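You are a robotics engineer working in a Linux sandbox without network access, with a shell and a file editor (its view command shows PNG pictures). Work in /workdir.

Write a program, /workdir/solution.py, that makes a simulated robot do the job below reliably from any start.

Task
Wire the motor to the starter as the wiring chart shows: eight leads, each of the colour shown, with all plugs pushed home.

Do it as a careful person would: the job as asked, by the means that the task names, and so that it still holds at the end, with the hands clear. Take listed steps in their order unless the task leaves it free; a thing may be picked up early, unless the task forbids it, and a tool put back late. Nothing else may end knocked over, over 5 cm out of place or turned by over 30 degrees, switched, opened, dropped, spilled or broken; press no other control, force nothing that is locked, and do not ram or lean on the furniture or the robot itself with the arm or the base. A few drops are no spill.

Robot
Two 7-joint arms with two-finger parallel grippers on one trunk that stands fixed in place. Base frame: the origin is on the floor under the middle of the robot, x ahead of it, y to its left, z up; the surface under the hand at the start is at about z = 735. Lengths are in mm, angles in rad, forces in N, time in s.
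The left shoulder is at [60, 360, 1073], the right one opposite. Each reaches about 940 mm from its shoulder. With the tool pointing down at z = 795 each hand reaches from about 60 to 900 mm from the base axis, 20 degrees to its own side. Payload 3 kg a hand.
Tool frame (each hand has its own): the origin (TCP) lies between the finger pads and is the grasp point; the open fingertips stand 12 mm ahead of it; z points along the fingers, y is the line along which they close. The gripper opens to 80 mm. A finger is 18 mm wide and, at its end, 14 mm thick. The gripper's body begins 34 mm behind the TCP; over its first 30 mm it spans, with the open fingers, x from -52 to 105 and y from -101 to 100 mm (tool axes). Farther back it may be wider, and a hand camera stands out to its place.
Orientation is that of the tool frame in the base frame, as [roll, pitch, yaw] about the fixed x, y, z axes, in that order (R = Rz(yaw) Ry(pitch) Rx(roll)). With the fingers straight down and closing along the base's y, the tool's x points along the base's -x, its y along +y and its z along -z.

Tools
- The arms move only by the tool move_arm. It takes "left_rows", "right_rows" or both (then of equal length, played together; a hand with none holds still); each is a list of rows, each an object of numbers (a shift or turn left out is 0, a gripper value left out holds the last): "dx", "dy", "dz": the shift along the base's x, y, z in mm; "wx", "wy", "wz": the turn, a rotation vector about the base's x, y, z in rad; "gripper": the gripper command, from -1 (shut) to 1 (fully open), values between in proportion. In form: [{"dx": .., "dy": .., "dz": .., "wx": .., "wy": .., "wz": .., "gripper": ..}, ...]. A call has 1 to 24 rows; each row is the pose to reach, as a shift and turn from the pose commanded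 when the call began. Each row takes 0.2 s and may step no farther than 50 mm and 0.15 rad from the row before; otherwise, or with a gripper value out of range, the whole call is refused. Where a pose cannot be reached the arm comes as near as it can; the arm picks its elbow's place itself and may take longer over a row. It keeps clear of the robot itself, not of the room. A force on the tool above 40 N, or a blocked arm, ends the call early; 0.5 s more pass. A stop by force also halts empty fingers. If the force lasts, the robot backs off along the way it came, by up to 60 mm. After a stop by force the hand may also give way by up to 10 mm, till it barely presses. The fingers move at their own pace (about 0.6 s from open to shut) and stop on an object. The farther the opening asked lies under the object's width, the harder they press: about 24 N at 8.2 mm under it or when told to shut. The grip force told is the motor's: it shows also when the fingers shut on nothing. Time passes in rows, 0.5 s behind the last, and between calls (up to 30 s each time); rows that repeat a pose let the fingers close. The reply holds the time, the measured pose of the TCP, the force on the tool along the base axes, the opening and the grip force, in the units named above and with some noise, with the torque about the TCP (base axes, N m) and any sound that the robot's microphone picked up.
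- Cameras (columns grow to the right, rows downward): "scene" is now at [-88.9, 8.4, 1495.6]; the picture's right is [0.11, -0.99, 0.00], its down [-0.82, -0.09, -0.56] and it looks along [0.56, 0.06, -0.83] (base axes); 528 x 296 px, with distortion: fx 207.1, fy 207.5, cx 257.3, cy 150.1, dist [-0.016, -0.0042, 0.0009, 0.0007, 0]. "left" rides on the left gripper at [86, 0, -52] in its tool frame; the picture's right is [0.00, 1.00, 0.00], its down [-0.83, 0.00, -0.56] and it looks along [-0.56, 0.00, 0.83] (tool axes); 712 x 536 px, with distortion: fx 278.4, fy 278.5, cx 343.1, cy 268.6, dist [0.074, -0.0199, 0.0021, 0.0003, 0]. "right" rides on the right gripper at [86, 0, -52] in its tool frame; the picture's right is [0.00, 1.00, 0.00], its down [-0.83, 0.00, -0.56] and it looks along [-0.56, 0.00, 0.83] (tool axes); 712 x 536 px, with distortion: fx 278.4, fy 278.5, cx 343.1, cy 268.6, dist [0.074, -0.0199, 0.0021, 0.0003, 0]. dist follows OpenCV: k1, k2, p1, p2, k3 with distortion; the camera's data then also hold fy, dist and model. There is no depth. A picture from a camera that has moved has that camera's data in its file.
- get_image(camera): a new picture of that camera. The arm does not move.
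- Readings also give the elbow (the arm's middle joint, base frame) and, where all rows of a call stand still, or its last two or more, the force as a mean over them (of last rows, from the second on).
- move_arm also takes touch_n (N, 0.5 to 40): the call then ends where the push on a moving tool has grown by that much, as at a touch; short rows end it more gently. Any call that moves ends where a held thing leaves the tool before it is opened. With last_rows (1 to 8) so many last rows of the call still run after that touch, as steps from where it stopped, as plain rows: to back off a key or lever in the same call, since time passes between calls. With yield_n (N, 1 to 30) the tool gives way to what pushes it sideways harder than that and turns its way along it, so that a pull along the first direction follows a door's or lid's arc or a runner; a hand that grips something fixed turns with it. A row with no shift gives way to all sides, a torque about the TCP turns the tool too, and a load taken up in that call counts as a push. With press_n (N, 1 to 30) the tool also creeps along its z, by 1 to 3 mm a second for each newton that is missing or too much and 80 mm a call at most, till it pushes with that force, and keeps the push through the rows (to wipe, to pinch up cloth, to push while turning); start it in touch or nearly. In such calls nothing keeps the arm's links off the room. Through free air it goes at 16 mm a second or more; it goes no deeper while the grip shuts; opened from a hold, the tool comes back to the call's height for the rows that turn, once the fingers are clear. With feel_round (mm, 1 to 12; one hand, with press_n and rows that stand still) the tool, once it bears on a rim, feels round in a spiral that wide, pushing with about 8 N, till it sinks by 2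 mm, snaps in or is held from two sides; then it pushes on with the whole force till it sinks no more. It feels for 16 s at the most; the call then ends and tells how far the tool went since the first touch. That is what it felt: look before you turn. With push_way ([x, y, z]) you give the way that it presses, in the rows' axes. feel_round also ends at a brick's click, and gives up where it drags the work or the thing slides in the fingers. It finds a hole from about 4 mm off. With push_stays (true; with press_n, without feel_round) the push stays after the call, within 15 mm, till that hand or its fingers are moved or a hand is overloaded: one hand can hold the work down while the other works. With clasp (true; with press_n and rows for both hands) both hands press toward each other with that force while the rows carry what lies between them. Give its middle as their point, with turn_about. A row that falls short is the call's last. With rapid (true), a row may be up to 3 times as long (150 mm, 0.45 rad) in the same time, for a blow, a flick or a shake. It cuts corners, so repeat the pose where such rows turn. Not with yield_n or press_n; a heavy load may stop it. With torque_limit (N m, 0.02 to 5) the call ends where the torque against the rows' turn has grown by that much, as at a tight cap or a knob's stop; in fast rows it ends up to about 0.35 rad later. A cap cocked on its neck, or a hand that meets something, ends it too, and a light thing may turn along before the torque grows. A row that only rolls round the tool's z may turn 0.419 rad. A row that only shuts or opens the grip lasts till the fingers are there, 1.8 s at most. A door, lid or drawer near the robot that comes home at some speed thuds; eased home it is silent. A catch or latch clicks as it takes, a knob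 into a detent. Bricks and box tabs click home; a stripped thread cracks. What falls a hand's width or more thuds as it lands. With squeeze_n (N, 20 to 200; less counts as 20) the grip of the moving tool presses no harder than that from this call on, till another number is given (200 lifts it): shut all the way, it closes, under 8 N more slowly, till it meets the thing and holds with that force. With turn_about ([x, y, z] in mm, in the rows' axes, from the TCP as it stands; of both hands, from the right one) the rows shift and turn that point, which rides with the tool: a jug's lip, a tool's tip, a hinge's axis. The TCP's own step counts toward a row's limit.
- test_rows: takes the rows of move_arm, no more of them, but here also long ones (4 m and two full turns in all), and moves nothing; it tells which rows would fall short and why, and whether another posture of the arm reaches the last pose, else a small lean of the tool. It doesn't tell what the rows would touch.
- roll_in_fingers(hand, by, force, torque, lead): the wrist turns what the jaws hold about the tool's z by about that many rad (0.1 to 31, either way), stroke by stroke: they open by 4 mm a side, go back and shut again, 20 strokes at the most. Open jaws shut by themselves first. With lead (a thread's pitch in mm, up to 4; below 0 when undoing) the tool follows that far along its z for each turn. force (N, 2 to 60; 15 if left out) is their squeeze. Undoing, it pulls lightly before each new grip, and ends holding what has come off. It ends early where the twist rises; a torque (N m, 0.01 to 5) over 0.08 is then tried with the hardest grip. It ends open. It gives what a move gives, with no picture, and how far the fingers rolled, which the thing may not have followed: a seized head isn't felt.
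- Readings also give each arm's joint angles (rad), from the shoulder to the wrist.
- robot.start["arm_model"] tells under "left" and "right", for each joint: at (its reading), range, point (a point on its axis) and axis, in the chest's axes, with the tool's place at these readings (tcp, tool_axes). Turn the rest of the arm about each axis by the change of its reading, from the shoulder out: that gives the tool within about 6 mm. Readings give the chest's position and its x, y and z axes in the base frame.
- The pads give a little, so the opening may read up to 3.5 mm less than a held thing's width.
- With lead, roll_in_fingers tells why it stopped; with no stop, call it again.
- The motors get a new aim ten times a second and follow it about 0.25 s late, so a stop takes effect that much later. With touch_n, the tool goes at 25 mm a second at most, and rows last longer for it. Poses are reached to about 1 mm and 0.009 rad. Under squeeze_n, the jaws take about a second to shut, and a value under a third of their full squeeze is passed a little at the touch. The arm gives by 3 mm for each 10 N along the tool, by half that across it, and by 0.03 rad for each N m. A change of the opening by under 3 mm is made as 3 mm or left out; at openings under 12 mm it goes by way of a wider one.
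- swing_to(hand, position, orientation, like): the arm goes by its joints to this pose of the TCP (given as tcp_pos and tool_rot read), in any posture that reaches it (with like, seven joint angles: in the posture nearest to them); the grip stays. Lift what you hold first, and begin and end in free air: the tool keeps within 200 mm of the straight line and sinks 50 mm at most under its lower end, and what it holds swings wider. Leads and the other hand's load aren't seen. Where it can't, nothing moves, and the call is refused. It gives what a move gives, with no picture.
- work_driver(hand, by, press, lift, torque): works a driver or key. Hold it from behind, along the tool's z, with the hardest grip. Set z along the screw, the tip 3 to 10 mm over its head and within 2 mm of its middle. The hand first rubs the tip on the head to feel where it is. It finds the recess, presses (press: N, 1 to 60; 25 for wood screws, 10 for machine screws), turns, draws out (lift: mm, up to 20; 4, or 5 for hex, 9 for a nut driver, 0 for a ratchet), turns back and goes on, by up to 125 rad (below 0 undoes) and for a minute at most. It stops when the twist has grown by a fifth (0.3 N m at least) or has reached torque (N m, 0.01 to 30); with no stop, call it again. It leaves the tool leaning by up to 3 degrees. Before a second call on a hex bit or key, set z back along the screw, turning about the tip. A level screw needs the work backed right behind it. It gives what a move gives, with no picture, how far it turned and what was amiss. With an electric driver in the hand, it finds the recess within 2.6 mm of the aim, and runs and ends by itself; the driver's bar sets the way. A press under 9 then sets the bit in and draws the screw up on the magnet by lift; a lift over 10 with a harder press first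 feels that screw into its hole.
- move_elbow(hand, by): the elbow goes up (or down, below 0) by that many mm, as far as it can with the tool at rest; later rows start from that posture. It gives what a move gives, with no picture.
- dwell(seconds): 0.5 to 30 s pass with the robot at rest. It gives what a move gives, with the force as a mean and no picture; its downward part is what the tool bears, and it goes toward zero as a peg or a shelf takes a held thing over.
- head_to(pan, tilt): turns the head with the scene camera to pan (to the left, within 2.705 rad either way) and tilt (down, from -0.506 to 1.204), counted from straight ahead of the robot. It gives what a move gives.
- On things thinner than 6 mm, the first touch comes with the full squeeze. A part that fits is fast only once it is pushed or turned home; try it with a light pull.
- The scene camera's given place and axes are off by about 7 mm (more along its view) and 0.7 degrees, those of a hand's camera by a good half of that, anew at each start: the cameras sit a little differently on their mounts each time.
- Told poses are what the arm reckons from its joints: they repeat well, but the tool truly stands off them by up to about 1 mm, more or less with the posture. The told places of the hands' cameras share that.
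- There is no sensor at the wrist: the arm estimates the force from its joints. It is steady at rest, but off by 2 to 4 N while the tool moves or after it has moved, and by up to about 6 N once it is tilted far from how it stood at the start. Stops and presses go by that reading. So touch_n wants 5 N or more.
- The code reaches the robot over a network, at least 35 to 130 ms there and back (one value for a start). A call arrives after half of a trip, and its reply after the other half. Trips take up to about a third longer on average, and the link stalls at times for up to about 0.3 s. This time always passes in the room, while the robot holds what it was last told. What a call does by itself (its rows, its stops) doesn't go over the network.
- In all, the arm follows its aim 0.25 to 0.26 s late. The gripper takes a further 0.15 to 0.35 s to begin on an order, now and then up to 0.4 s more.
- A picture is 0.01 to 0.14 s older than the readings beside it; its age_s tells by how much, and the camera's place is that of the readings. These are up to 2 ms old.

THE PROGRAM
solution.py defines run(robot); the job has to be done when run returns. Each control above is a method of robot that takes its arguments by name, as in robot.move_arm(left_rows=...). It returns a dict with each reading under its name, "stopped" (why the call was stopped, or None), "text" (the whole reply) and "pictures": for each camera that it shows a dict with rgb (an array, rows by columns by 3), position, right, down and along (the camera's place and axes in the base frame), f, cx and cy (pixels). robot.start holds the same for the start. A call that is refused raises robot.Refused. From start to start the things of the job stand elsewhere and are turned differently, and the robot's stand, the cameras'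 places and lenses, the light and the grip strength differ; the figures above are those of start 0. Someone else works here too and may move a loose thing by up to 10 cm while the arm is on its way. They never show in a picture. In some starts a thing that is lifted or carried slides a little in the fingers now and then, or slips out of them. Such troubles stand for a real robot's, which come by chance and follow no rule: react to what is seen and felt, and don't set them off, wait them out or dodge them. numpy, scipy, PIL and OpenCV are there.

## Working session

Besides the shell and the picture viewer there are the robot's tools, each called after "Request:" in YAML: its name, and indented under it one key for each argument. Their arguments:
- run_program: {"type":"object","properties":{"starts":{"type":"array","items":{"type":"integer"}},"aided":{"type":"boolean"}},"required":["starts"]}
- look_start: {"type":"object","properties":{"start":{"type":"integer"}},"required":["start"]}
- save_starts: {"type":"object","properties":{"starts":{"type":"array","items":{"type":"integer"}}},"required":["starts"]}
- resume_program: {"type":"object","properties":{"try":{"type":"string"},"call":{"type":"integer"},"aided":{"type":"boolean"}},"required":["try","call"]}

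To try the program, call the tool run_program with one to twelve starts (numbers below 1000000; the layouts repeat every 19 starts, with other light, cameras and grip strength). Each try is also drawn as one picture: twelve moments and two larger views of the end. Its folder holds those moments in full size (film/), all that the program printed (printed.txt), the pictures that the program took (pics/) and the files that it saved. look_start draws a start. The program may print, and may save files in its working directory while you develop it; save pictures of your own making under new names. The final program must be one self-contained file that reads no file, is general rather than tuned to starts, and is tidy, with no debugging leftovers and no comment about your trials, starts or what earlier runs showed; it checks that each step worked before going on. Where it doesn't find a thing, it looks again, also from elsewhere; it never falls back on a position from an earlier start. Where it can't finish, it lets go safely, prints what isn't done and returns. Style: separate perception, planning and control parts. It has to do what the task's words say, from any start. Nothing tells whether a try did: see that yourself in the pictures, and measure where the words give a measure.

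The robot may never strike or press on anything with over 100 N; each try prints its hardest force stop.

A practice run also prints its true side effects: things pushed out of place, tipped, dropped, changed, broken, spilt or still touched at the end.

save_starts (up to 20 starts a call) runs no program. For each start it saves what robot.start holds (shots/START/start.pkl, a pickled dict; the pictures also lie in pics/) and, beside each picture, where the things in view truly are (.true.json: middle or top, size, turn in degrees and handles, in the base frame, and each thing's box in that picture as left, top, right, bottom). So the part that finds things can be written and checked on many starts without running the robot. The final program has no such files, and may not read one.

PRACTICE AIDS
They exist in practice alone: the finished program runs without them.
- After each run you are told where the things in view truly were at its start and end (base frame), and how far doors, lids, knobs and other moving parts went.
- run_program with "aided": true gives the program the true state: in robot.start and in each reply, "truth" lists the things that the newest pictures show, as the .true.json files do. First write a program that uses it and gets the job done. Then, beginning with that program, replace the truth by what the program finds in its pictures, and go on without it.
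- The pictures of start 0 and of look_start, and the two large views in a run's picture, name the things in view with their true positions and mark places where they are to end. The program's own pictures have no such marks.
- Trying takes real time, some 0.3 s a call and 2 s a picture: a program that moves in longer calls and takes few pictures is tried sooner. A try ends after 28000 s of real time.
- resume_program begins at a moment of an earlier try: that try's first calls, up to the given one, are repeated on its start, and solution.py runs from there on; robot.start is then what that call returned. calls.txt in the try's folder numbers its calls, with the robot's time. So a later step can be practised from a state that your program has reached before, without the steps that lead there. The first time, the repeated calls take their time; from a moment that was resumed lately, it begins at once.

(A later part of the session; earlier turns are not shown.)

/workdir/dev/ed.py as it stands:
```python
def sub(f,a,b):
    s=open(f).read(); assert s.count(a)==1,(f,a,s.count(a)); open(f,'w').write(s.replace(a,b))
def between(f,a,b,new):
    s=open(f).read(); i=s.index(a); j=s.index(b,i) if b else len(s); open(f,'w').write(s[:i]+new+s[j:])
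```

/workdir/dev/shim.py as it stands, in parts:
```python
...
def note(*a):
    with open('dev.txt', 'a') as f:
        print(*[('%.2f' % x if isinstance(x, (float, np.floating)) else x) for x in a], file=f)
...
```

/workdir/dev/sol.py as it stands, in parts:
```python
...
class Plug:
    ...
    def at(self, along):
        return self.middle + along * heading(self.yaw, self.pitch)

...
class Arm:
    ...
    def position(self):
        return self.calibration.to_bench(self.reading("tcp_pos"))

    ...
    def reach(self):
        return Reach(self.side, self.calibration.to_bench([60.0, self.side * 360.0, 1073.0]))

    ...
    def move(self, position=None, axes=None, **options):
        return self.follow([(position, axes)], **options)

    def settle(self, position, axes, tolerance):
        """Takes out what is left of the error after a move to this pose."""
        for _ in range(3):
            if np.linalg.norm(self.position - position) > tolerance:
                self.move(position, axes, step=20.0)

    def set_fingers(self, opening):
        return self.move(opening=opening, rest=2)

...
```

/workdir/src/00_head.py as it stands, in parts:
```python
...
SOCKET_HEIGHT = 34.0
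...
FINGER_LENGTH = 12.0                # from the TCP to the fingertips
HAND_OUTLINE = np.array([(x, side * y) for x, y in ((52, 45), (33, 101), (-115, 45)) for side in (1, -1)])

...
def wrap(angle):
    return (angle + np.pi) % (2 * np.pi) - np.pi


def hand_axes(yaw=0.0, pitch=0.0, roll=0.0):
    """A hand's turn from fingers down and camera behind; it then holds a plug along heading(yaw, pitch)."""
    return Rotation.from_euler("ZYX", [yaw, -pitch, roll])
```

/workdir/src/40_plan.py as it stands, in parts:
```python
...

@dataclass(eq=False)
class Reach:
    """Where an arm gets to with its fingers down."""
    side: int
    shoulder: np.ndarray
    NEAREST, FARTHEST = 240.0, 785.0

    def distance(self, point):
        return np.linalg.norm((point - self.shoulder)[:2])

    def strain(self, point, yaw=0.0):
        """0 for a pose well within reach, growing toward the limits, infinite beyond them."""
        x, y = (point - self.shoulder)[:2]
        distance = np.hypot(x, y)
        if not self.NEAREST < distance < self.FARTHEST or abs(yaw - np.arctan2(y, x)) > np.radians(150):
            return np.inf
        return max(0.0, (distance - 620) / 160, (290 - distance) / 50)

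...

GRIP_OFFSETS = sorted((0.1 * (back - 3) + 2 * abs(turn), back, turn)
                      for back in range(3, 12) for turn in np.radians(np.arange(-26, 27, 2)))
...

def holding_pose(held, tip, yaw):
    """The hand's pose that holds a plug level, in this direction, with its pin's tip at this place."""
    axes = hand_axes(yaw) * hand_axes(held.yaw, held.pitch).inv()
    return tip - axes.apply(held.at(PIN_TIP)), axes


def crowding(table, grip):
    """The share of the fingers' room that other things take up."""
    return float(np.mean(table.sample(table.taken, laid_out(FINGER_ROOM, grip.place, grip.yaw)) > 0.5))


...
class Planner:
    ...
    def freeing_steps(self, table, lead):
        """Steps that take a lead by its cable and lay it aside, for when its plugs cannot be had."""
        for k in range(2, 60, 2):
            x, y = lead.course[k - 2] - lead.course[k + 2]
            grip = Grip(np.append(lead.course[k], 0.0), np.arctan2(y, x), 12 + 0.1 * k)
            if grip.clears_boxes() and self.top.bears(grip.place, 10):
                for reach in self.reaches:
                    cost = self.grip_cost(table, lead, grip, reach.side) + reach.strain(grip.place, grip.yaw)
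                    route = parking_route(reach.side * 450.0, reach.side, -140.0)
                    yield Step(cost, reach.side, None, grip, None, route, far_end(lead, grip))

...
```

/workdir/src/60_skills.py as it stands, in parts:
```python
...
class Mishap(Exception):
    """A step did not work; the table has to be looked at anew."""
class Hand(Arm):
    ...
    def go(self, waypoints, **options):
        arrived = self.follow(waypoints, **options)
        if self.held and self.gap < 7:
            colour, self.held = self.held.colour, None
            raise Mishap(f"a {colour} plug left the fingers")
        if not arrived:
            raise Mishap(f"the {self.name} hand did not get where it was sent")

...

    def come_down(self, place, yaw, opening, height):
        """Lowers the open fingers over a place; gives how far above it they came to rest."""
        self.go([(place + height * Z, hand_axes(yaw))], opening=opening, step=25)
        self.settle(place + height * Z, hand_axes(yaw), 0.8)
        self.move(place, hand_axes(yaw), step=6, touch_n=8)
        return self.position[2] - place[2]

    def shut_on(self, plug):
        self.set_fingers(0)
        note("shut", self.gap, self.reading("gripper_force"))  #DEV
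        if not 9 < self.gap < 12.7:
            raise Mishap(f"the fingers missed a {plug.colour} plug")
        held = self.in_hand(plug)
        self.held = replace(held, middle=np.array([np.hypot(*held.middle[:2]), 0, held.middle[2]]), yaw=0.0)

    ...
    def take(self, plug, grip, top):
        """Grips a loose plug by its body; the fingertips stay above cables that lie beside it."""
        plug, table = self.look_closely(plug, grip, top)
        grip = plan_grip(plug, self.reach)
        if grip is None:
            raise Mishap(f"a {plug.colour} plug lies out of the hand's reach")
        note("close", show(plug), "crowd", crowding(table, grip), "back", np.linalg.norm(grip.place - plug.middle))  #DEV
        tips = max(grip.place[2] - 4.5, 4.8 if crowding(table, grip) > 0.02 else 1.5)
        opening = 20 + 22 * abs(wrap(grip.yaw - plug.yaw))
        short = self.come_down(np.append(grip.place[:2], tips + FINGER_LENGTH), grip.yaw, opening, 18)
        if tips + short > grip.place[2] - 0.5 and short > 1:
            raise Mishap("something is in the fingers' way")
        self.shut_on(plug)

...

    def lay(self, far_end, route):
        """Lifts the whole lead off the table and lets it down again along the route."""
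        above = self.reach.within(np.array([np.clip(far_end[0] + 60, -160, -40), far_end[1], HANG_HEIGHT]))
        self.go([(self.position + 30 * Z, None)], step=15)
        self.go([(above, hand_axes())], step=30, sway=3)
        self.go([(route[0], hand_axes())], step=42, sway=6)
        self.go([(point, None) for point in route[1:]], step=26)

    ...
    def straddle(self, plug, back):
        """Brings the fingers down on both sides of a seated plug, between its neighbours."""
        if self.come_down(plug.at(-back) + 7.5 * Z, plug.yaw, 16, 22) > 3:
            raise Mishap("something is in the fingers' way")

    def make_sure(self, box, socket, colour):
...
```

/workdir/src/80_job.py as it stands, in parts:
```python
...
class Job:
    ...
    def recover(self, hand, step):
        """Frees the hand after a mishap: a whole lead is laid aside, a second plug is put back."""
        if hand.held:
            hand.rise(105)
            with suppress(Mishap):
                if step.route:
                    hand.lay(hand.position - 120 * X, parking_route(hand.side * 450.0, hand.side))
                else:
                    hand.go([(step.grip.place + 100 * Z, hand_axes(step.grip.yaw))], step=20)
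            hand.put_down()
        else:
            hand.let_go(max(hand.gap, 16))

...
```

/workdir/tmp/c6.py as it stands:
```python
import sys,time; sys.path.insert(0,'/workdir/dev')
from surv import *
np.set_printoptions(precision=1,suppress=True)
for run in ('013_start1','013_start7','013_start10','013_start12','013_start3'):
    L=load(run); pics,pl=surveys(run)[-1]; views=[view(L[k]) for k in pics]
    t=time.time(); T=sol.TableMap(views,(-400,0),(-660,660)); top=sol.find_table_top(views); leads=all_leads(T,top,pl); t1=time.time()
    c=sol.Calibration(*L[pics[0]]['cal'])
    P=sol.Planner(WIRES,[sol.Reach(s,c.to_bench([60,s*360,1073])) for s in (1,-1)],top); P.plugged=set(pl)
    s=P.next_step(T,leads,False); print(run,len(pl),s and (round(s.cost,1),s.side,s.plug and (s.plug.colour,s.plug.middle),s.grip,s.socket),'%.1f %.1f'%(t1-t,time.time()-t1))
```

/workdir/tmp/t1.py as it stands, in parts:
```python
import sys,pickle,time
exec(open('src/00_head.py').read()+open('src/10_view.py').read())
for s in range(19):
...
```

```bash
cd /workdir && python3 - <<'E'
import sys; sys.path.insert(0,'dev')
from ed import *
f='src/40_plan.py'
between(f,'@dataclass\nclass Grip','@dataclass\nclass Step','''@dataclass
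class Grip:
    """Where the fingers close, and how the hand is turned and leans back."""
    place: np.ndarray
    yaw: float
    lean: float = 0.0
    cost: float = 0.0

    @property
    def axes(self):
        return hand_axes(self.yaw, self.lean)

    def clears_boxes(self):
        return (self.place + self.axes.apply(HAND_OUTLINE))[:, 0].max() < -1.5


''')
between(f,'GRIP_OFFSETS =','def holding_pose','''GRIP_CHOICES = sorted((0.1 * (back - 3) + 2 * abs(turn) + 2 * lean, back, turn, lean) for back in range(3, 10)
                      for turn in np.radians(np.arange(-26, 27, 2)) for lean in np.radians([0, 8]))


def plan_grip(plug, reach):
    """The grip nearest to a plug's middle and direction that the arm can take, or None."""
    for cost, back, turn, lean in GRIP_CHOICES:
        grip = Grip(plug.at(-back), wrap(plug.yaw + turn), lean)
        grip.cost = cost + reach.strain(grip.place, grip.yaw)
        if np.isfinite(grip.cost) and grip.clears_boxes():
            return grip
    return None


''')
sub(f,"np.arctan2(y, x), 12 + 0.1 * k)","np.arctan2(y, x), cost=12 + 0.1 * k)")
sub('src/00_head.py',"HAND_OUTLINE = np.array([(x, side * y) for x, y in ((52, 45), (33, 101), (-115, 45)) for side in (1, -1)])",
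 "HAND_OUTLINE = np.array([(x, side * y, z) for side in (1, -1)      # the lowest corners of the gripper's body\n                         for x, y, z in ((52, 45, 43), (31, 101, 34), (-115, 45, 34))])")
f='src/60_skills.py'
between(f,'    def come_down','    def shut_on','''    def come_down(self, grip, height, opening):
        """Lowers the open fingers round a grip's place until their tips are at this height or touch."""
        place = np.append(grip.place[:2], height + FINGER_LENGTH)
        self.go([(place + 20 * Z, grip.axes)], opening=opening, step=25)
        self.settle(place + 20 * Z, grip.axes, 0.8)
        self.move(place, grip.axes, step=6, touch_n=8)
        if self.position[2] - FINGER_LENGTH > max(grip.place[2] - 0.5, height + 1.5):
            raise Mishap("something is in the fingers' way")

''')
between(f,'        tips = max(grip.place[2]','    def lay(','''        tips = 4.8 if crowding(table, grip) > 0.02 else 1.5 + 5 * grip.lean
        self.come_down(grip, max(tips, grip.place[2] - 4.5), 20 + 22 * abs(wrap(grip.yaw - plug.yaw)))
        self.shut_on(plug)

    def take_cable(self, grip):
        """Pinches a cable off the table."""
        self.go([(grip.place + 90 * Z, grip.axes)], opening=20)
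        self.come_down(grip, 0.3, 20)
        self.set_fingers(0)
        note("shut on cable", self.gap, self.position)  #DEV

''')
sub(f,'''        if self.come_down(plug.at(-back) + 7.5 * Z, plug.yaw, 16, 22) > 3:
            raise Mishap("something is in the fingers' way")
''','''        self.come_down(Grip(plug.at(-back), plug.yaw), SOCKET_HEIGHT - 5, 16)
''')
sub(f,'"back", np.linalg.norm(grip.place - plug.middle))','"back", np.linalg.norm(grip.place - plug.middle), "lean", grip.lean)')
sub('src/40_plan.py',"np.append(lead.course[k], 0.0)","np.append(lead.course[k], 4.0)")
sub('src/80_job.py',"hand_axes(step.grip.yaw))]","step.grip.axes)]")
E
python3 dev/build.py; python3 tmp/c6.py
```

```text
013_start1 6 (np.float64(1.0), 1, ('blue', array([-40.5, 207. ,   6. ])), Grip(place=array([-47.5, 207. ,   6. ]), yaw=np.float64(0.0), lean=np.float64(0.13962634015954636), cost=np.float64(0.6792526803190928)), 2) 1.7 0.2
013_start7 12 (np.float64(1.1), -1, ('red', array([ -40.5, -321. ,    6. ])), Grip(place=array([ -47.5, -321. ,    6. ]), yaw=np.float64(0.0), lean=np.float64(0.13962634015954636), cost=np.float64(0.6792526803190928)), 8) 1.1 0.1
013_start10 0 (np.float64(0.7), 1, ('white', array([-43.5, -13.5,   6. ])), Grip(place=array([-47.5, -14. ,   6. ]), yaw=np.float64(-0.008726646259971549), lean=np.float64(0.13962634015954636), cost=np.float64(0.6585053606381854)), 7) 1.6 0.3
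013_start12 1 (np.float64(0.5), 1, ('white', array([-177.,  -39.,    6.])), Grip(place=array([-177.8,  -41.9,    6. ]), yaw=np.float64(1.3089969389957474), lean=np.float64(0.0), cost=np.float64(0.0)), 7) 1.5 0.0
013_start3 15 (np.float64(0.0), 1, ('white', array([-202.5,  -36. ,    6. ])), Grip(place=array([-202.9,  -39. ,    6. ]), yaw=np.float64(1.439896632895322), lean=np.float64(0.0), cost=np.float64(0.0)), 7) 0.9 0.0
```

Request:
run_program:
  starts: [0,1,2,3,4,5,6,7,8,9,10,12]
  aided: true

```text
start 0: the program ran to its end; ended at 982 s after 674 calls; force stops 0; side effects: none; picture: runs/015_start0/film.png
truly, at the start (base frame, mm): red patch lead middle [355.0, 338.0, 739.0]; red plug middle [467.0, 382.0, 741.0], turned 94.0 degrees; red plug middle [471.0, 310.0, 741.0], turned 94.0 degrees; yellow patch lead middle [289.0, -204.0, 733.0]; yellow plug middle [395.0, -148.0, 741.0], turned 100.0 degrees; yellow plug middle [407.0, -219.0, 741.0], turned 100.0 degrees; blue patch lead middle [392.0, 290.0, 738.0]; blue plug middle [498.0, 344.0, 741.0], turned 99.0 degrees; blue plug middle [510.0, 273.0, 741.0], turned 99.0 degrees; yellow patch lead middle [374.0, 180.0, 738.0]; yellow plug middle [484.0, 227.0, 741.0], turned 96.0 degrees; yellow plug middle [491.0, 156.0, 741.0], turned 96.0 degrees; blue patch lead middle [323.0, -6.0, 737.0]; blue plug middle [410.0, 78.0, 741.0], turned 116.0 degrees; blue plug middle [440.0, 12.0, 741.0], turned 116.0 degrees; red patch lead middle [401.0, -122.0, 738.0]
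truly, at the end (base frame, mm): red patch lead middle [469.0, 245.0, 751.0]; red plug middle [562.0, 119.0, 769.0], turned 89.0 degrees; yellow patch lead middle [477.0, 140.0, 753.0]; yellow plug middle [560.0, -1.0, 769.0], turned 89.0 degrees; blue patch lead middle [469.0, 186.0, 749.0]; blue plug middle [561.0, 59.0, 769.0], turned 89.0 degrees; yellow patch lead middle [469.0, 216.0, 751.0]; yellow plug middle [561.0, 89.0, 769.0], turned 89.0 degrees; blue patch lead middle [476.0, 110.0, 757.0]; blue plug middle [560.0, 252.0, 769.0], turned 90.0 degrees; blue plug middle [560.0, -31.0, 769.0], turned 89.0 degrees; red patch lead middle [457.0, 125.0, 751.0]; red plug middle [560.0, 222.0, 769.0], turned 91.0 degrees; red plug middle [561.0, 29.0, 769.0], turned 89.0 degrees; green patch lead middle [468.0, 67.0, 752.0]; green plug middle [560.0, 192.0, 769.0], turned 90.0 degrees
All eight leads are wired as the chart shows, with all plugs home.

start 1: the program ran to its end; ended at 1265 s after 851 calls; force stops 0; side effects: none; picture: runs/015_start1/film.png
truly, at the start (base frame, mm): red patch lead middle [443.0, 394.0, 738.0]; red plug middle [573.0, 386.0, 741.0], turned 72.0 degrees; red plug middle [508.0, 291.0, 741.0], turned 52.0 degrees; yellow patch lead middle [406.0, -271.0, 736.0]; yellow plug middle [524.0, -249.0, 741.0], turned 83.0 degrees; yellow plug middle [515.0, -320.0, 741.0], turned 83.0 degrees; blue patch lead middle [514.0, 311.0, 738.0]; blue plug middle [628.0, 347.0, 741.0], turned 90.0 degrees; blue plug middle [627.0, 275.0, 741.0], turned 90.0 degrees; yellow patch lead middle [461.0, 200.0, 738.0]; yellow plug middle [576.0, 233.0, 741.0], turned 88.0 degrees; yellow plug middle [574.0, 161.0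, 741.0], turned 88.0 degrees; blue patch lead middle [429.0, -80.0, 738.0]; blue plug middle [500.0, 15.0, 741.0], turned 124.0 degrees; blue plug middle [543.0, -44.0, 741.0], turned 127.0 degrees; red patch lead middle [449.0, -91.0, 739.0]
truly, at the end (base frame, mm): red patch lead middle [569.0, 246.0, 749.0]; red plug middle [662.0, 119.0, 769.0], turned 89.0 degrees; yellow patch lead middle [580.0, 136.0, 753.0]; yellow plug middle [660.0, -1.0, 769.0], turned 89.0 degrees; blue patch lead middle [570.0, 184.0, 748.0]; blue plug middle [661.0, 59.0, 769.0], turned 89.0 degrees; yellow patch lead middle [569.0, 212.0, 751.0]; yellow plug middle [662.0, 89.0, 769.0], turned 89.0 degrees; blue patch lead middle [578.0, 109.0, 755.0]; blue plug middle [660.0, -31.0, 769.0], turned -91.0 degrees; blue plug middle [664.0, 250.0, 769.0], turned -88.0 degrees; red patch lead middle [559.0, 125.0, 751.0]; red plug middle [665.0, 220.0, 769.0], turned 92.0 degrees; red plug middle [661.0, 29.0, 769.0], turned 89.0 degrees; green patch lead middle [569.0, 66.0, 752.0]; green plug middle [666.0, 190.0, 769.0], turned 92.0 degrees
Trying again: the right hand did not get where it was sent.
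Trying again: the right hand did not get where it was sent.
Trying again: a yellow plug is no longer where it was.
Trying again: the right hand did not get where it was sent.
All eight leads are wired as the chart shows, with all plugs home.

start 2: the program ran to its end; ended at 972 s after 715 calls; force stops 0; side effects: none; picture: runs/015_start2/film.png
truly, at the start (base frame, mm): red patch lead middle [392.0, 282.0, 738.0]; red plug middle [512.0, 303.0, 741.0], turned 82.0 degrees; red plug middle [497.0, 232.0, 741.0], turned 87.0 degrees; yellow patch lead middle [400.0, -410.0, 738.0]; yellow plug middle [513.0, -370.0, 741.0], turned 92.0 degrees; yellow plug middle [515.0, -442.0, 741.0], turned 92.0 degrees; blue patch lead middle [414.0, 161.0, 738.0]; blue plug middle [527.0, 197.0, 741.0], turned 90.0 degrees; blue plug middle [527.0, 125.0, 741.0], turned 90.0 degrees; yellow patch lead middle [329.0, 112.0, 738.0]; yellow plug middle [439.0, 161.0, 741.0], turned 100.0 degrees; yellow plug middle [445.0, 91.0, 741.0], turned 97.0 degrees; blue patch lead middle [370.0, -183.0, 738.0]; blue plug middle [481.0, -138.0, 741.0], turned 94.0 degrees; blue plug middle [487.0, -210.0, 741.0], turned 94.0 degrees; red patch lead middle [381.0, -297.0, 738.0]
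truly, at the end (base frame, mm): red patch lead middle [468.0, 94.0, 752.0]; red plug middle [559.0, 221.0, 769.0], turned 91.0 degrees; red plug middle [560.0, -32.0, 769.0], turned 90.0 degrees; yellow patch lead middle [477.0, -12.0, 754.0]; yellow plug middle [560.0, 131.0, 769.0], turned 91.0 degrees; yellow plug middle [560.0, -152.0, 769.0], turned 90.0 degrees; blue patch lead middle [470.0, 35.0, 747.0]; blue plug middle [560.0, 161.0, 769.0], turned 91.0 degrees; blue plug middle [560.0, -92.0, 769.0], turned 89.0 degrees; yellow patch lead middle [469.0, 64.0, 749.0]; yellow plug middle [560.0, 191.0, 769.0], turned 91.0 degrees; yellow plug middle [560.0, -62.0, 769.0], turned 90.0 degrees; blue patch lead middle [500.0, -39.0, 757.0]; blue plug middle [560.0, -181.0, 769.0], turned 89.0 degrees; blue plug middle [561.0, 101.0, 769.0], turned 92.0 degrees; red patch lead middle [457.0, -26.0, 751.0]
Trying again: something is in the fingers' way.
Trying again: something is in the fingers' way.
Trying again: something is in the fingers' way.
Trying again: something is in the fingers' way.
All eight leads are wired as the chart shows, with all plugs home.

start 3: the program ran to its end; ended at 984 s after 685 calls; force stops 0; side effects: none; picture: runs/015_start3/film.png
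truly, at the start (base frame, mm): red patch lead middle [340.0, 338.0, 738.0]; red plug middle [453.0, 374.0, 741.0], turned 90.0 degrees; red plug middle [454.0, 302.0, 741.0], turned 90.0 degrees; yellow patch lead middle [319.0, -261.0, 738.0]; yellow plug middle [437.0, -246.0, 741.0], turned 80.0 degrees; yellow plug middle [424.0, -317.0, 741.0], turned 80.0 degrees; blue patch lead middle [342.0, 233.0, 738.0]; blue plug middle [461.0, 242.0, 741.0], turned 77.0 degrees; blue plug middle [444.0, 172.0, 741.0], turned 77.0 degrees; yellow patch lead middle [350.0, 82.0, 738.0]; yellow plug middle [460.0, 128.0, 741.0], turned 95.0 degrees; yellow plug middle [467.0, 57.0, 741.0], turned 95.0 degrees; blue patch lead middle [327.0, -131.0, 738.0]; blue plug middle [439.0, -91.0, 741.0], turned 92.0 degrees; blue plug middle [443.0, -163.0, 741.0], turned 92.0 degrees; red patch lead middle [327.0, -147.0, 738.0]
truly, at the end (base frame, mm): red patch lead middle [418.0, 146.0, 750.0]; red plug middle [510.0, 18.0, 769.0], turned 90.0 degrees; yellow patch lead middle [427.0, 40.0, 754.0]; yellow plug middle [510.0, 182.0, 769.0], turned 90.0 degrees; yellow plug middle [510.0, -101.0, 769.0], turned 89.0 degrees; blue patch lead middle [418.0, 86.0, 751.0]; blue plug middle [509.0, 212.0, 769.0], turned 90.0 degrees; blue plug middle [510.0, -41.0, 769.0], turned 89.0 degrees; yellow patch lead middle [419.0, 116.0, 749.0]; yellow plug middle [509.0, 242.0, 769.0], turned 90.0 degrees; yellow plug middle [510.0, -12.0, 769.0], turned 90.0 degrees; blue patch lead middle [427.0, 11.0, 752.0]; blue plug middle [510.0, 152.0, 769.0], turned 90.0 degrees; blue plug middle [510.0, -131.0, 769.0], turned 90.0 degrees; red patch lead middle [406.0, 26.0, 751.0];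 red plug middle [510.0, 122.0, 769.0], turned 90.0 degrees
Trying again: a white plug did not stay in its socket.
All eight leads are wired as the chart shows, with all plugs home.

start 4: the program ran to its end; ended at 1003 s after 690 calls; force stops 0; side effects: none; picture: runs/015_start4/film.png
truly, at the start (base frame, mm): red patch lead middle [338.0, 341.0, 739.0]; red plug middle [450.0, 383.0, 741.0], turned 93.0 degrees; red plug middle [454.0, 311.0, 741.0], turned 93.0 degrees; yellow patch lead middle [360.0, -268.0, 738.0]; yellow plug middle [478.0, -246.0, 741.0], turned 83.0 degrees; yellow plug middle [469.0, -318.0, 741.0], turned 83.0 degrees; blue patch lead middle [386.0, 306.0, 738.0]; blue plug middle [501.0, 340.0, 741.0], turned 89.0 degrees; blue plug middle [499.0, 268.0, 741.0], turned 89.0 degrees; yellow patch lead middle [390.0, 170.0, 738.0]; yellow plug middle [492.0, 232.0, 741.0], turned 103.0 degrees; yellow plug middle [509.0, 162.0, 741.0], turned 103.0 degrees; blue patch lead middle [377.0, -42.0, 738.0]; blue plug middle [491.0, -7.0, 741.0], turned 89.0 degrees; blue plug middle [490.0, -79.0, 741.0], turned 89.0 degrees; red patch lead middle [290.0, -151.0, 733.0]
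truly, at the end (base frame, mm): red patch lead middle [458.0, 124.0, 749.0]; red plug middle [560.0, 221.0, 769.0], turned 91.0 degrees; red plug middle [560.0, 29.0, 769.0], turned 89.0 degrees; yellow patch lead middle [476.0, 139.0, 758.0]; yellow plug middle [560.0, -1.0, 769.0], turned 89.0 degrees; blue patch lead middle [478.0, 110.0, 750.0]; blue plug middle [560.0, 251.0, 769.0], turned 91.0 degrees; blue plug middle [560.0, -31.0, 769.0], turned 90.0 degrees; yellow patch lead middle [469.0, 215.0, 750.0]; yellow plug middle [561.0, 89.0, 769.0], turned 89.0 degrees; blue patch lead middle [469.0, 185.0, 750.0]; blue plug middle [560.0, 59.0, 769.0], turned 89.0 degrees; red patch lead middle [471.0, 249.0, 754.0]; red plug middle [561.0, 119.0, 769.0], turned 89.0 degrees; green patch lead middle [468.0, 66.0, 751.0]; green plug middle [560.0, 192.0, 769.0], turned 90.0 degrees
Trying again: the right hand did not get where it was sent.
All eight leads are wired as the chart shows, with all plugs home.

start 5: the program ran to its end; ended at 1124 s after 787 calls; force stops 0; side effects: none; picture: runs/015_start5/film.png
truly, at the start (base frame, mm): red patch lead middle [454.0, 351.0, 739.0]; red plug middle [556.0, 410.0, 741.0], turned 104.0 degrees; red plug middle [572.0, 353.0, 741.0], turned 106.0 degrees; yellow patch lead middle [451.0, -337.0, 738.0]; yellow plug middle [559.0, -287.0, 741.0], turned 97.0 degrees; yellow plug middle [568.0, -359.0, 741.0], turned 97.0 degrees; blue patch lead middle [436.0, 273.0, 739.0]; blue plug middle [548.0, 289.0, 741.0], turned 78.0 degrees; blue plug middle [550.0, 232.0, 741.0], turned 87.0 degrees; yellow patch lead middle [432.0, 132.0, 738.0]; yellow plug middle [546.0, 169.0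, 741.0], turned 90.0 degrees; yellow plug middle [547.0, 97.0, 741.0], turned 90.0 degrees; blue patch lead middle [386.0, -32.0, 739.0]; blue plug middle [503.0, -52.0, 741.0], turned 60.0 degrees; blue plug middle [469.0, -119.0, 741.0], turned 65.0 degrees; red patch lead middle [465.0, -115.0, 738.0]
truly, at the end (base frame, mm): red patch lead middle [523.0, 197.0, 753.0]; red plug middle [617.0, 69.0, 769.0], turned -92.0 degrees; yellow patch lead middle [521.0, 164.0, 752.0]; yellow plug middle [616.0, 39.0, 769.0], turned 88.0 degrees; blue patch lead middle [529.0, 61.0, 752.0]; blue plug middle [612.0, 201.0, 769.0], turned 91.0 degrees; blue plug middle [613.0, -81.0, 769.0], turned 88.0 degrees; yellow patch lead middle [529.0, 92.0, 754.0]; yellow plug middle [611.0, 231.0, 769.0], turned 91.0 degrees; yellow plug middle [614.0, -50.0, 769.0], turned 87.0 degrees; blue patch lead middle [521.0, 134.0, 752.0]; blue plug middle [615.0, 9.0, 769.0], turned 88.0 degrees; red patch lead middle [511.0, 76.0, 748.0]; red plug middle [612.0, 171.0, 769.0], turned 91.0 degrees; red plug middle [615.0, -21.0, 769.0], turned 88.0 degrees; green patch lead middle [520.0, 16.0, 753.0]
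Trying again: the left hand did not get where it was sent.
Trying again: something is in the fingers' way.
Trying again: the right hand did not get where it was sent.
All eight leads are wired as the chart shows, with all plugs home.

start 6: the program ran to its end; ended at 857 s after 626 calls; force stops 0; side effects: none; picture: runs/015_start6/film.png
truly, at the start (base frame, mm): red patch lead middle [428.0, 308.0, 738.0]; red plug middle [548.0, 311.0, 741.0], turned 74.0 degrees; red plug middle [528.0, 242.0, 741.0], turned 74.0 degrees; yellow patch lead middle [430.0, -465.0, 738.0]; yellow plug middle [512.0, -378.0, 741.0], turned 119.0 degrees; yellow plug middle [547.0, -441.0, 741.0], turned 119.0 degrees; blue patch lead middle [459.0, 172.0, 738.0]; blue plug middle [574.0, 205.0, 741.0], turned 88.0 degrees; blue plug middle [572.0, 133.0, 741.0], turned 88.0 degrees; yellow patch lead middle [444.0, 45.0, 738.0]; yellow plug middle [553.0, 93.0, 741.0], turned 96.0 degrees; yellow plug middle [561.0, 21.0, 741.0], turned 96.0 degrees; blue patch lead middle [391.0, -164.0, 737.0]; blue plug middle [505.0, -129.0, 741.0], turned 90.0 degrees; blue plug middle [505.0, -200.0, 741.0], turned 90.0 degrees; red patch lead middle [372.0, -299.0, 737.0]
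truly, at the end (base frame, mm): red patch lead middle [518.0, 95.0, 751.0]; red plug middle [609.0, 222.0, 769.0], turned 90.0 degrees; red plug middle [610.0, -31.0, 769.0], turned 90.0 degrees; yellow patch lead middle [526.0, -10.0, 759.0]; yellow plug middle [610.0, 132.0, 769.0], turned 90.0 degrees; yellow plug middle [610.0, -151.0, 769.0], turned 89.0 degrees; blue patch lead middle [518.0, 36.0, 751.0]; blue plug middle [610.0, 162.0, 769.0], turned 90.0 degrees; blue plug middle [610.0, -91.0, 769.0], turned 90.0 degrees; yellow patch lead middle [519.0, 66.0, 749.0]; yellow plug middle [609.0, 192.0, 769.0], turned 91.0 degrees; yellow plug middle [610.0, -61.0, 769.0], turned 89.0 degrees; blue patch lead middle [528.0, -40.0, 751.0]; blue plug middle [610.0, 102.0, 769.0], turned 91.0 degrees; blue plug middle [610.0, -181.0, 769.0], turned 90.0 degrees; red patch lead middle [507.0, -26.0, 749.0]
All eight leads are wired as the chart shows, with all plugs home.

start 7: the program ran to its end; ended at 1277 s after 901 calls; force stops 0; side effects: none; picture: runs/015_start7/film.png
truly, at the start (base frame, mm): red patch lead middle [455.0, 181.0, 738.0]; red plug middle [564.0, 234.0, 741.0], turned 99.0 degrees; red plug middle [572.0, 162.0, 741.0], turned 98.0 degrees; yellow patch lead middle [388.0, -454.0, 737.0]; yellow plug middle [499.0, -409.0, 741.0], turned 94.0 degrees; yellow plug middle [504.0, -481.0, 741.0], turned 94.0 degrees; blue patch lead middle [453.0, 165.0, 738.0]; blue plug middle [579.0, 199.0, 741.0], turned 89.0 degrees; blue plug middle [554.0, 127.0, 741.0], turned 97.0 degrees; yellow patch lead middle [365.0, 130.0, 739.0]; yellow plug middle [483.0, 162.0, 741.0], turned 95.0 degrees; yellow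 plug middle [474.0, 84.0, 741.0], turned 84.0 degrees; blue patch lead middle [366.0, -211.0, 736.0]; blue plug middle [469.0, -151.0, 741.0], turned 103.0 degrees; blue plug middle [485.0, -220.0, 741.0], turned 103.0 degrees; red patch lead middle [463.0, -295.0, 738.0]
truly, at the end (base frame, mm): red patch lead middle [508.0, -24.0, 747.0]; red plug middle [610.0, 72.0, 769.0], turned 90.0 degrees; red plug middle [610.0, -121.0, 769.0], turned 89.0 degrees; yellow patch lead middle [527.0, -11.0, 753.0]; yellow plug middle [610.0, 132.0, 769.0], turned 91.0 degrees; yellow plug middle [610.0, -151.0, 769.0], turned 89.0 degrees; blue patch lead middle [518.0, 37.0, 753.0]; blue plug middle [610.0, 162.0, 769.0], turned 90.0 degrees; blue plug middle [610.0, -92.0, 769.0], turned 90.0 degrees; yellow patch lead middle [518.0, 65.0, 753.0]; yellow plug middle [610.0, 192.0, 769.0], turned 90.0 degrees; yellow plug middle [611.0, -62.0, 769.0], turned 89.0 degrees; blue patch lead middle [528.0, -39.0, 751.0]; blue plug middle [610.0, 102.0, 769.0], turned 91.0 degrees; blue plug middle [610.0, -181.0, 769.0], turned 89.0 degrees; red patch lead middle [518.0, 95.0, 751.0]
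Trying again: a white plug left the fingers.
Trying again: the left hand did not get where it was sent.
Trying again: the right hand did not get where it was sent.
Trying again: something is in the fingers' way.
Trying again: something is in the fingers' way.
Trying again: something is in the fingers' way.
Trying again: something is in the fingers' way.
Trying again: something is in the fingers' way.
Trying again: a blue plug is no longer where it was.
Trying again: something is in the fingers' way.
Trying again: something is in the fingers' way.
Trying again: a blue plug is no longer where it was.
All eight leads are wired as the chart shows, with all plugs home.

start 8: the program ran to its end; ended at 1063 s after 679 calls; force stops 0; side effects: none; picture: runs/015_start8/film.png
truly, at the start (base frame, mm): red patch lead middle [487.0, 349.0, 738.0]; red plug middle [601.0, 384.0, 741.0], turned 89.0 degrees; red plug middle [601.0, 312.0, 741.0], turned 89.0 degrees; yellow patch lead middle [457.0, -234.0, 737.0]; yellow plug middle [575.0, -214.0, 741.0], turned 82.0 degrees; yellow plug middle [565.0, -285.0, 741.0], turned 82.0 degrees; blue patch lead middle [514.0, 310.0, 738.0]; blue plug middle [627.0, 347.0, 741.0], turned 90.0 degrees; blue plug middle [627.0, 275.0, 741.0], turned 90.0 degrees; yellow patch lead middle [473.0, 202.0, 738.0]; yellow plug middle [586.0, 242.0, 741.0], turned 92.0 degrees; yellow plug middle [588.0, 170.0, 741.0], turned 92.0 degrees; blue patch lead middle [420.0, 57.0, 738.0]; blue plug middle [540.0, 67.0, 741.0], turned 78.0 degrees; blue plug middle [523.0, -3.0, 741.0], turned 77.0 degrees; red patch lead middle [447.0, -74.0, 737.0]
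truly, at the end (base frame, mm): red patch lead middle [570.0, 246.0, 749.0]; red plug middle [659.0, 372.0, 769.0], turned 91.0 degrees; red plug middle [662.0, 119.0, 769.0], turned 89.0 degrees; yellow patch lead middle [578.0, 140.0, 753.0]; yellow plug middle [660.0, 282.0, 769.0], turned 91.0 degrees; yellow plug middle [661.0, -1.0, 769.0], turned 89.0 degrees; blue patch lead middle [578.0, 112.0, 751.0]; blue plug middle [660.0, 252.0, 769.0], turned 90.0 degrees; blue plug middle [660.0, -31.0, 769.0], turned 89.0 degrees; yellow patch lead middle [569.0, 216.0, 750.0]; yellow plug middle [659.0, 342.0, 769.0], turned 91.0 degrees; yellow plug middle [662.0, 89.0, 769.0], turned 89.0 degrees; blue patch lead middle [473.0, -403.0, 738.0]; blue plug middle [580.0, -371.0, 741.0], turned 86.0 degrees; blue plug middle [592.0, -427.0, 742.0], turned 93.0 degrees; red patch lead middle [557.0, 126.0, 751.0]
Trying again: the right hand did not get where it was sent.
Trying again: the right hand did not get where it was sent.
Giving up: no lead that is still needed was found within reach.
Not done: no plug is home in sockets [3, 11, 16], counted from the left.

start 9: the program ran to its end; ended at 1041 s after 734 calls; force stops 0; side effects: none; picture: runs/015_start9/film.png
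truly, at the start (base frame, mm): red patch lead middle [348.0, 339.0, 737.0]; red plug middle [467.0, 348.0, 741.0], turned 77.0 degrees; red plug middle [451.0, 278.0, 741.0], turned 77.0 degrees; yellow patch lead middle [308.0, -323.0, 736.0]; yellow plug middle [427.0, -330.0, 741.0], turned 69.0 degrees; yellow plug middle [401.0, -397.0, 741.0], turned 69.0 degrees; blue patch lead middle [398.0, 210.0, 738.0]; blue plug middle [513.0, 240.0, 741.0], turned 87.0 degrees; blue plug middle [509.0, 168.0, 741.0], turned 87.0 degrees; yellow patch lead middle [350.0, 73.0, 738.0]; yellow plug middle [454.0, 121.0, 741.0], turned 97.0 degrees; yellow plug middle [473.0, 52.0, 741.0], turned 92.0 degrees; blue patch lead middle [330.0, -113.0, 737.0]; blue plug middle [450.0, -114.0, 741.0], turned 72.0 degrees; blue plug middle [428.0, -183.0, 741.0], turned 72.0 degrees; red patch lead middle [377.0, -269.0, 738.0]
truly, at the end (base frame, mm): red patch lead middle [468.0, 145.0, 750.0]; red plug middle [561.0, 19.0, 769.0], turned 89.0 degrees; yellow patch lead middle [476.0, 40.0, 756.0]; yellow plug middle [560.0, 182.0, 769.0], turned 90.0 degrees; yellow plug middle [560.0, -101.0, 769.0], turned 89.0 degrees; blue patch lead middle [469.0, 86.0, 749.0]; blue plug middle [560.0, 211.0, 769.0], turned 91.0 degrees; blue plug middle [560.0, -41.0, 769.0], turned 89.0 degrees; yellow patch lead middle [468.0, 116.0, 751.0]; yellow plug middle [559.0, 241.0, 769.0], turned 91.0 degrees; yellow plug middle [561.0, -11.0, 769.0], turned 89.0 degrees; blue patch lead middle [476.0, 10.0, 758.0]; blue plug middle [560.0, 151.0, 769.0], turned 90.0 degrees; blue plug middle [560.0, -132.0, 769.0], turned 89.0 degrees; red patch lead middle [461.0, 41.0, 749.0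]; red plug middle [560.0, 121.0, 769.0], turned 91.0 degrees
Trying again: the right hand did not get where it was sent.
Trying again: something is in the fingers' way.
Trying again: something is in the fingers' way.
Trying again: something is in the fingers' way.
All eight leads are wired as the chart shows, with all plugs home.

start 10: the program ran to its end; ended at 1318 s after 894 calls; force stops 0; side effects: none; picture: runs/015_start10/film.png
truly, at the start (base frame, mm): red patch lead middle [356.0, 400.0, 738.0]; red plug middle [482.0, 393.0, 741.0], turned 71.0 degrees; red plug middle [433.0, 305.0, 741.0], turned 58.0 degrees; yellow patch lead middle [334.0, -214.0, 737.0]; yellow plug middle [453.0, -224.0, 741.0], turned 68.0 degrees; yellow plug middle [425.0, -290.0, 741.0], turned 68.0 degrees; blue patch lead middle [413.0, 310.0, 738.0]; blue plug middle [527.0, 347.0, 741.0], turned 91.0 degrees; blue plug middle [527.0, 275.0, 741.0], turned 90.0 degrees; yellow patch lead middle [382.0, 195.0, 738.0]; yellow plug middle [494.0, 237.0, 741.0], turned 93.0 degrees; yellow plug middle [498.0, 165.0, 741.0], turned 93.0 degrees; blue patch lead middle [346.0, -68.0, 738.0]; blue plug middle [435.0, 14.0, 741.0], turned 115.0 degrees; blue plug middle [463.0, -52.0, 741.0], turned 117.0 degrees; red patch lead middle [397.0, -115.0, 738.0]
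truly, at the end (base frame, mm): red patch lead middle [468.0, 244.0, 752.0]; red plug middle [563.0, 119.0, 769.0], turned 89.0 degrees; yellow patch lead middle [477.0, 138.0, 756.0]; yellow plug middle [561.0, -1.0, 769.0], turned 88.0 degrees; blue patch lead middle [470.0, 184.0, 749.0]; blue plug middle [562.0, 59.0, 769.0], turned 89.0 degrees; yellow patch lead middle [469.0, 213.0, 750.0]; yellow plug middle [562.0, 89.0, 769.0], turned 89.0 degrees; blue patch lead middle [478.0, 110.0, 751.0]; blue plug middle [562.0, 250.0, 769.0], turned 92.0 degrees; blue plug middle [560.0, -31.0, 769.0], turned 88.0 degrees; red patch lead middle [459.0, 124.0, 749.0]; red plug middle [563.0, 220.0, 769.0], turned 92.0 degrees; red plug middle [562.0, 29.0, 769.0], turned 89.0 degrees; green patch lead middle [466.0, 66.0, 752.0]; green plug middle [564.0, 190.0, 769.0], turned 92.0 degrees
Trying again: the right hand did not get where it was sent.
Trying again: the right hand did not get where it was sent.
Not done: no plug is home in sockets [15], counted from the left.

start 12: the program ran to its end; ended at 998 s after 662 calls; force stops 0; side effects: none; picture: runs/015_start12/film.png
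truly, at the start (base frame, mm): red patch lead middle [561.0, 376.0, 738.0]; red plug middle [678.0, 408.0, 741.0], turned 88.0 degrees; red plug middle [671.0, 335.0, 741.0], turned 91.0 degrees; yellow patch lead middle [487.0, -355.0, 737.0]; yellow plug middle [569.0, -268.0, 741.0], turned 120.0 degrees; yellow plug middle [604.0, -330.0, 741.0], turned 120.0 degrees; blue patch lead middle [547.0, 247.0, 738.0]; blue plug middle [659.0, 287.0, 741.0], turned 92.0 degrees; blue plug middle [662.0, 214.0, 741.0], turned 92.0 degrees; yellow patch lead middle [451.0, 195.0, 735.0]; yellow plug middle [558.0, 248.0, 741.0], turned 99.0 degrees; yellow plug middle [569.0, 178.0, 741.0], turned 99.0 degrees; blue patch lead middle [476.0, -48.0, 737.0]; blue plug middle [594.0, -32.0, 741.0], turned 80.0 degrees; blue plug middle [582.0, -102.0, 741.0], turned 80.0 degrees; red patch lead middle [533.0, -190.0, 738.0]
truly, at the end (base frame, mm): red patch lead middle [618.0, 195.0, 752.0]; red plug middle [709.0, 322.0, 769.0], turned 90.0 degrees; red plug middle [710.0, 69.0, 769.0], turned 90.0 degrees; yellow patch lead middle [487.0, -355.0, 737.0]; yellow plug middle [569.0, -268.0, 741.0], turned 120.0 degrees; yellow plug middle [604.0, -330.0, 741.0], turned 120.0 degrees; blue patch lead middle [628.0, 61.0, 751.0]; blue plug middle [710.0, 202.0, 769.0], turned 91.0 degrees; blue plug middle [710.0, -81.0, 769.0], turned 89.0 degrees; yellow patch lead middle [628.0, 91.0, 750.0]; yellow plug middle [710.0, 232.0, 769.0], turned 91.0 degrees; yellow plug middle [710.0, -51.0, 769.0], turned 89.0 degrees; blue patch lead middle [619.0, 134.0, 750.0]; blue plug middle [710.0, 262.0, 769.0], turned 91.0 degrees; blue plug middle [710.0, 9.0, 769.0],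 turned 89.0 degrees; red patch lead middle [607.0, 75.0, 750.0]
Trying again: the right hand did not get where it was sent.
Trying again: the right hand did not get where it was sent.
Giving up: no lead that is still needed was found within reach.
Not done: no plug is home in sockets [2, 10], counted from the left.
```

```bash
cd /workdir; cat > dev/mis.py <<'E'
import sys,glob,re
pat=sys.argv[2]; n=int(sys.argv[3]) if len(sys.argv)>3 else 1
for d in sorted(glob.glob(f'/workdir/runs/{sys.argv[1]}*'),key=lambda d:int(d.split('start')[1])):
    L=open(d+'/dev.txt').read().splitlines()
    for i,l in enumerate(L):
        if l.startswith('MISHAP') and re.search(pat,l):
            j=max(k for k in range(i) if L[k].startswith('STEP'))
            pic=[x.split()[1] for x in L[:i] if x.startswith('PIC')][-1]
            cl=lambda s:re.sub(r'\s+',' ',re.sub(r"array|move |_rows|[\[\]\(\)',]|\{.*\}",'',s))[:130]
            print(d.split('start')[1],'PIC',pic,cl(L[j]),'|',' | '.join(cl(x) for x in [x for x in L[j:i] if x.startswith('close')]+[x for x in L[j:i] if x.startswith('move')][-n:]))
E
python3 dev/mis.py 015 "did not get"; echo; python3 dev/mis.py 015 "fingers' way"
```

```text
1 PIC 33 STEP -1 white -73.5 -99. 6. y-15 p0.0 s1.13 -> None -85. -569. 40. cost 6.78 | close white -79.8 -97.8 6. y-18 p-0.0 s0.98 crowd 0.00 back 3.00 lean 0.00 | right -43.5 -22.4 429.6 0 132.50
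1 PIC 152 STEP -1 yellow -154.5 -460.5 6. y-7 p0.0 s1.19 -> 12 -80. -142. 140. cost 0.77 | close yellow -158.3 -459.6 6. y-7 p0.0 s0.63 crowd 0.00 back 3.00 lean 0.00 | right -141. 61.3 448.6 0 821.20
1 PIC 204 STEP -1 red -78. -573. 6. y7 p0.0 s1.17 -> 11 -80. -112. 140. cost 0.91 | close red -81.3 -571.9 6.4 y5 p-3.1 s0.67 crowd 0.00 back 3.00 lean 0.00 | right -133.7 54.5 450.2 0 1122.80
4 PIC 165 STEP -1 yellow -102. -457.5 6. y-7 p0.0 s1.23 -> 12 -80. -142. 140. cost 0.40 | close yellow -104.4 -457.3 6. y-7 p-0.0 s0.68 crowd 0.00 back 3.00 lean 0.00 | right -136.5 53. 449.5 0 814.70
5 PIC 61 STEP 1 red -78. -295.5 6. y0 p0.0 s1.16 -> 5 -80. 82. 140. cost 0.91 | close red -83.2 -297.5 7.6 y1 p-6.5 s0.71 crowd 0.00 back 3.00 lean 0.00 | left -80. -333.1 348.5 0 288.10
5 PIC 177 STEP -1 yellow -52.5 -448.5 6. y7 p0.0 s1.22 -> 9 -80. -52. 140. cost 0.98 | close yellow -56.7 -448.5 6. y8 p0.0 s0.62 crowd 0.00 back 3.00 lean 0.00 | right -134.4 136.3 448.6 0 944.90
7 PIC 33 STEP 1 blue -154.5 -141. 6. y15 p0.0 s1.19 -> None -85. 567. 40. cost 10.67 | close blue -155.1 -140.9 6. y13 p0.0 s0.75 crowd 0.00 back 3.00 lean 0.00 | left -103.1 -212.7 432. 0 117.80
7 PIC 73 STEP -1 blue -66. 136.5 6. y7 p0.0 s1.23 -> 13 -80. -172. 140. cost 0.46 | close blue -69.7 136.9 6. y7 p0.0 s0.67 crowd 0.00 back 3.00 lean 0.00 | right -44.4 198.9 401. 0 359.30
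8 PIC 130 STEP -1 yellow -103.5 -426. 6. y-7 p0.0 s1.23 -> 12 -80. -142. 140. cost 0.77 | close yellow -108.2 -425.3 6. y-8 p-0.0 s0.66 crowd 0.00 back 3.00 lean 0.00 | right -138.4 59.3 449.8 0 690.70
8 PIC 158 STEP -1 red -76.5 -465. 6. y0 p0.0 s1.15 -> 11 -80. -112. 140. cost 2.42 | close red -80.9 -464.3 6.5 y-1 p-5.2 s0.71 crowd 0.00 back 3.00 lean 0.00 | right -134.1 54.5 448.9 0 869.00
9 PIC 85 STEP -1 yellow -204. -46.5 6. y-98 p0.0 s1.15 -> 9 cost 0.00 | right -211.4 -29.3 74.9 0 414.50
10 PIC 33 STEP -1 yellow -72. 24. 6. y0 p0.0 s1.19 -> None -85. -569. 40. cost 6.86 | close yellow -76.3 25.3 6. y3 p0.0 s0.59 crowd 0.00 back 3.00 lean 0.00 | right -54.4 89.4 418.7 0 135.90
10 PIC 170 STEP -1 yellow -147. -430.5 6. y-22 p0.0 s1.24 -> 12 -80. -142. 140. cost 0.40 | close yellow -149. -429.9 6. y-23 p-0.0 s0.64 crowd 0.00 back 3.00 lean 0.00 | right -136.6 49.5 449.7 0 941.60
12 PIC 107 STEP -1 red -78. -568.5 6. y0 p0.0 s1.19 -> 11 -80. -112. 140. cost 1.22 | close red -80.7 -567. 5.7 y-0 p-4.0 s0.76 crowd 0.00 back 3.00 lean 0.00 | right -135.1 59.9 449.7 0 542.90
12 PIC 129 STEP -1 blue -70.5 -375. 6. y0 p0.0 s1.19 -> 10 -80. -82. 140. cost 1.24 | close blue -73.9 -374.4 6. y-0 p0.0 s0.73 crowd 0.00 back 3.00 lean 0.00 | right -121.9 46.5 449.4 0 678.30

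2 PIC 80 STEP 1 blue -157.5 61.5 6. y75 p0.0 s1.14 -> 4 cost 2.00 | close blue -157.8 64.2 6. y78 p0.0 s0.71 crowd 0.14 back 3.00 lean 0.00 | left -158.5 61.7 19.2 stopped in row 4 left hand: the force on the tool changed by as much as was asked; the c 0 363.40
2 PIC 86 STEP -1 blue -157.5 61.5 6. y75 p0.0 s1.13 -> 4 cost 3.87 | close blue -158.5 63.9 6. y78 p0.0 s0.77 crowd 0.15 back 3.00 lean 0.00 | right -159. 61.4 18.8 0 384.30
2 PIC 92 STEP 1 blue -157.5 61.5 6. y75 p0.0 s1.13 -> 4 cost 6.50 | close blue -157.5 64.2 6. y78 p0.0 s0.72 crowd 0.15 back 3.00 lean 0.00 | left -157.9 60.6 19.1 stopped in row 4 left hand: the force on the tool changed by as much as was asked; the c 0 404.80
2 PIC 98 STEP -1 blue -157.5 61.5 6. y75 p0.0 s1.12 -> 4 cost 8.37 | close blue -158.2 64. 6. y77 p0.0 s0.76 crowd 0.15 back 3.00 lean 0.00 | right -159.6 61.5 18.6 0 425.00
5 PIC 128 STEP -1 yellow -156. -102. 6. y-75 p0.0 s0.90 -> 12 cost 2.34 | close yellow -157. -100.1 6. y-75 p0.0 s0.65 crowd 0.12 back 3.00 lean 0.00 | right -157. -97. 18.4 0 665.30
7 PIC 113 STEP 1 blue -40.5 192. 6. y7 p0.0 s0.96 -> 10 -80. -82. 140. cost 3.63 | close blue -41.2 193.5 6. y11 p-0.0 s0.70 crowd 0.15 back 7.00 lean 0.14 | left -48.1 192.4 23.6 stopped in row 4 left hand: the force on the tool changed by as much as was asked; the c 0 578.70
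7 PIC 141 STEP -1 blue -39. 192. 6. y7 p0.0 s0.97 -> 10 -80. -82. 140. cost 5.69 | close blue -42.1 193. 6. y12 p-0.0 s0.62 crowd 0.16 back 6.00 lean 0.14 | right -47.1 192.6 22.9 stopped in row 4 right hand: the force on the tool changed by as much as was asked; the 0 719.70
7 PIC 147 STEP 1 blue -39. 192. 6. y7 p0.0 s0.95 -> 10 -80. -82. 140. cost 8.38 | close blue -41.5 193.1 6. y12 p0.0 s0.71 crowd 0.15 back 6.00 lean 0.14 | left -47.7 192.4 23.6 stopped in row 4 left hand: the force on the tool changed by as much as was asked; the c 0 743.40
7 PIC 153 STEP -1 blue -39. 192. 6. y7 p0.0 s0.95 -> 10 -80. -82. 140. cost 10.25 | close blue -41.9 192.8 6. y13 p0.0 s0.61 crowd 0.17 back 6.00 lean 0.14 | right -47.5 192.2 22.9 stopped in row 4 right hand: the force on the tool changed by as much as was asked; the 0 765.10
7 PIC 159 STEP 1 blue -39. 192. 6. y7 p0.0 s0.94 -> 10 -80. -82. 140. cost 12.91 | close blue -41.6 192.9 6. y13 p0.0 s0.70 crowd 0.13 back 7.00 lean 0.14 | left -48.1 192.1 23.5 stopped in row 4 left hand: the force on the tool changed by as much as was asked; the c 0 787.10
7 PIC 207 STEP 1 blue -63. 445.5 6. y-30 p0.0 s1.19 -> 2 -80. 172. 140. cost 2.42 | close blue -66.8 446.6 6.9 y-32 p-4.0 s0.75 crowd 0.14 back 3.00 lean 0.00 | left -68.8 449.3 24.1 stopped in row 4 left hand: the force on the tool changed by as much as was asked; the c 0 1018.40
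7 PIC 213 STEP 1 blue -63. 445.5 6. y-30 p0.0 s1.20 -> 2 -80. 172. 140. cost 5.42 | close blue -67.2 446.8 7.2 y-31 p-4.0 s0.74 crowd 0.15 back 3.00 lean 0.00 | left -69.7 448.7 23.8 stopped in row 4 left hand: the force on the tool changed by as much as was asked; the c 0 1038.70
9 PIC 173 STEP 1 blue -168. 73.5 6. y75 p0.0 s1.15 -> 4 cost 2.00 | close blue -169.3 75.8 6. y78 p-0.0 s0.75 crowd 0.22 back 3.00 lean 0.00 | left -168.9 72.6 18.6 0 870.80
9 PIC 179 STEP -1 blue -166.5 78. 6. y75 p0.0 s1.16 -> 4 cost 4.08 | close blue -168.7 75.3 6. y79 p-0.0 s0.65 crowd 0.22 back 3.00 lean 0.00 | right -168.7 72.1 18.9 0 893.90
9 PIC 185 STEP 1 blue -168. 72. 6. y75 p0.0 s1.16 -> 4 cost 6.50 | close blue -169.2 75.9 6. y78 p-0.0 s0.72 crowd 0.23 back 3.00 lean 0.00 | left -169.9 72.3 18.6 0 915.30
```

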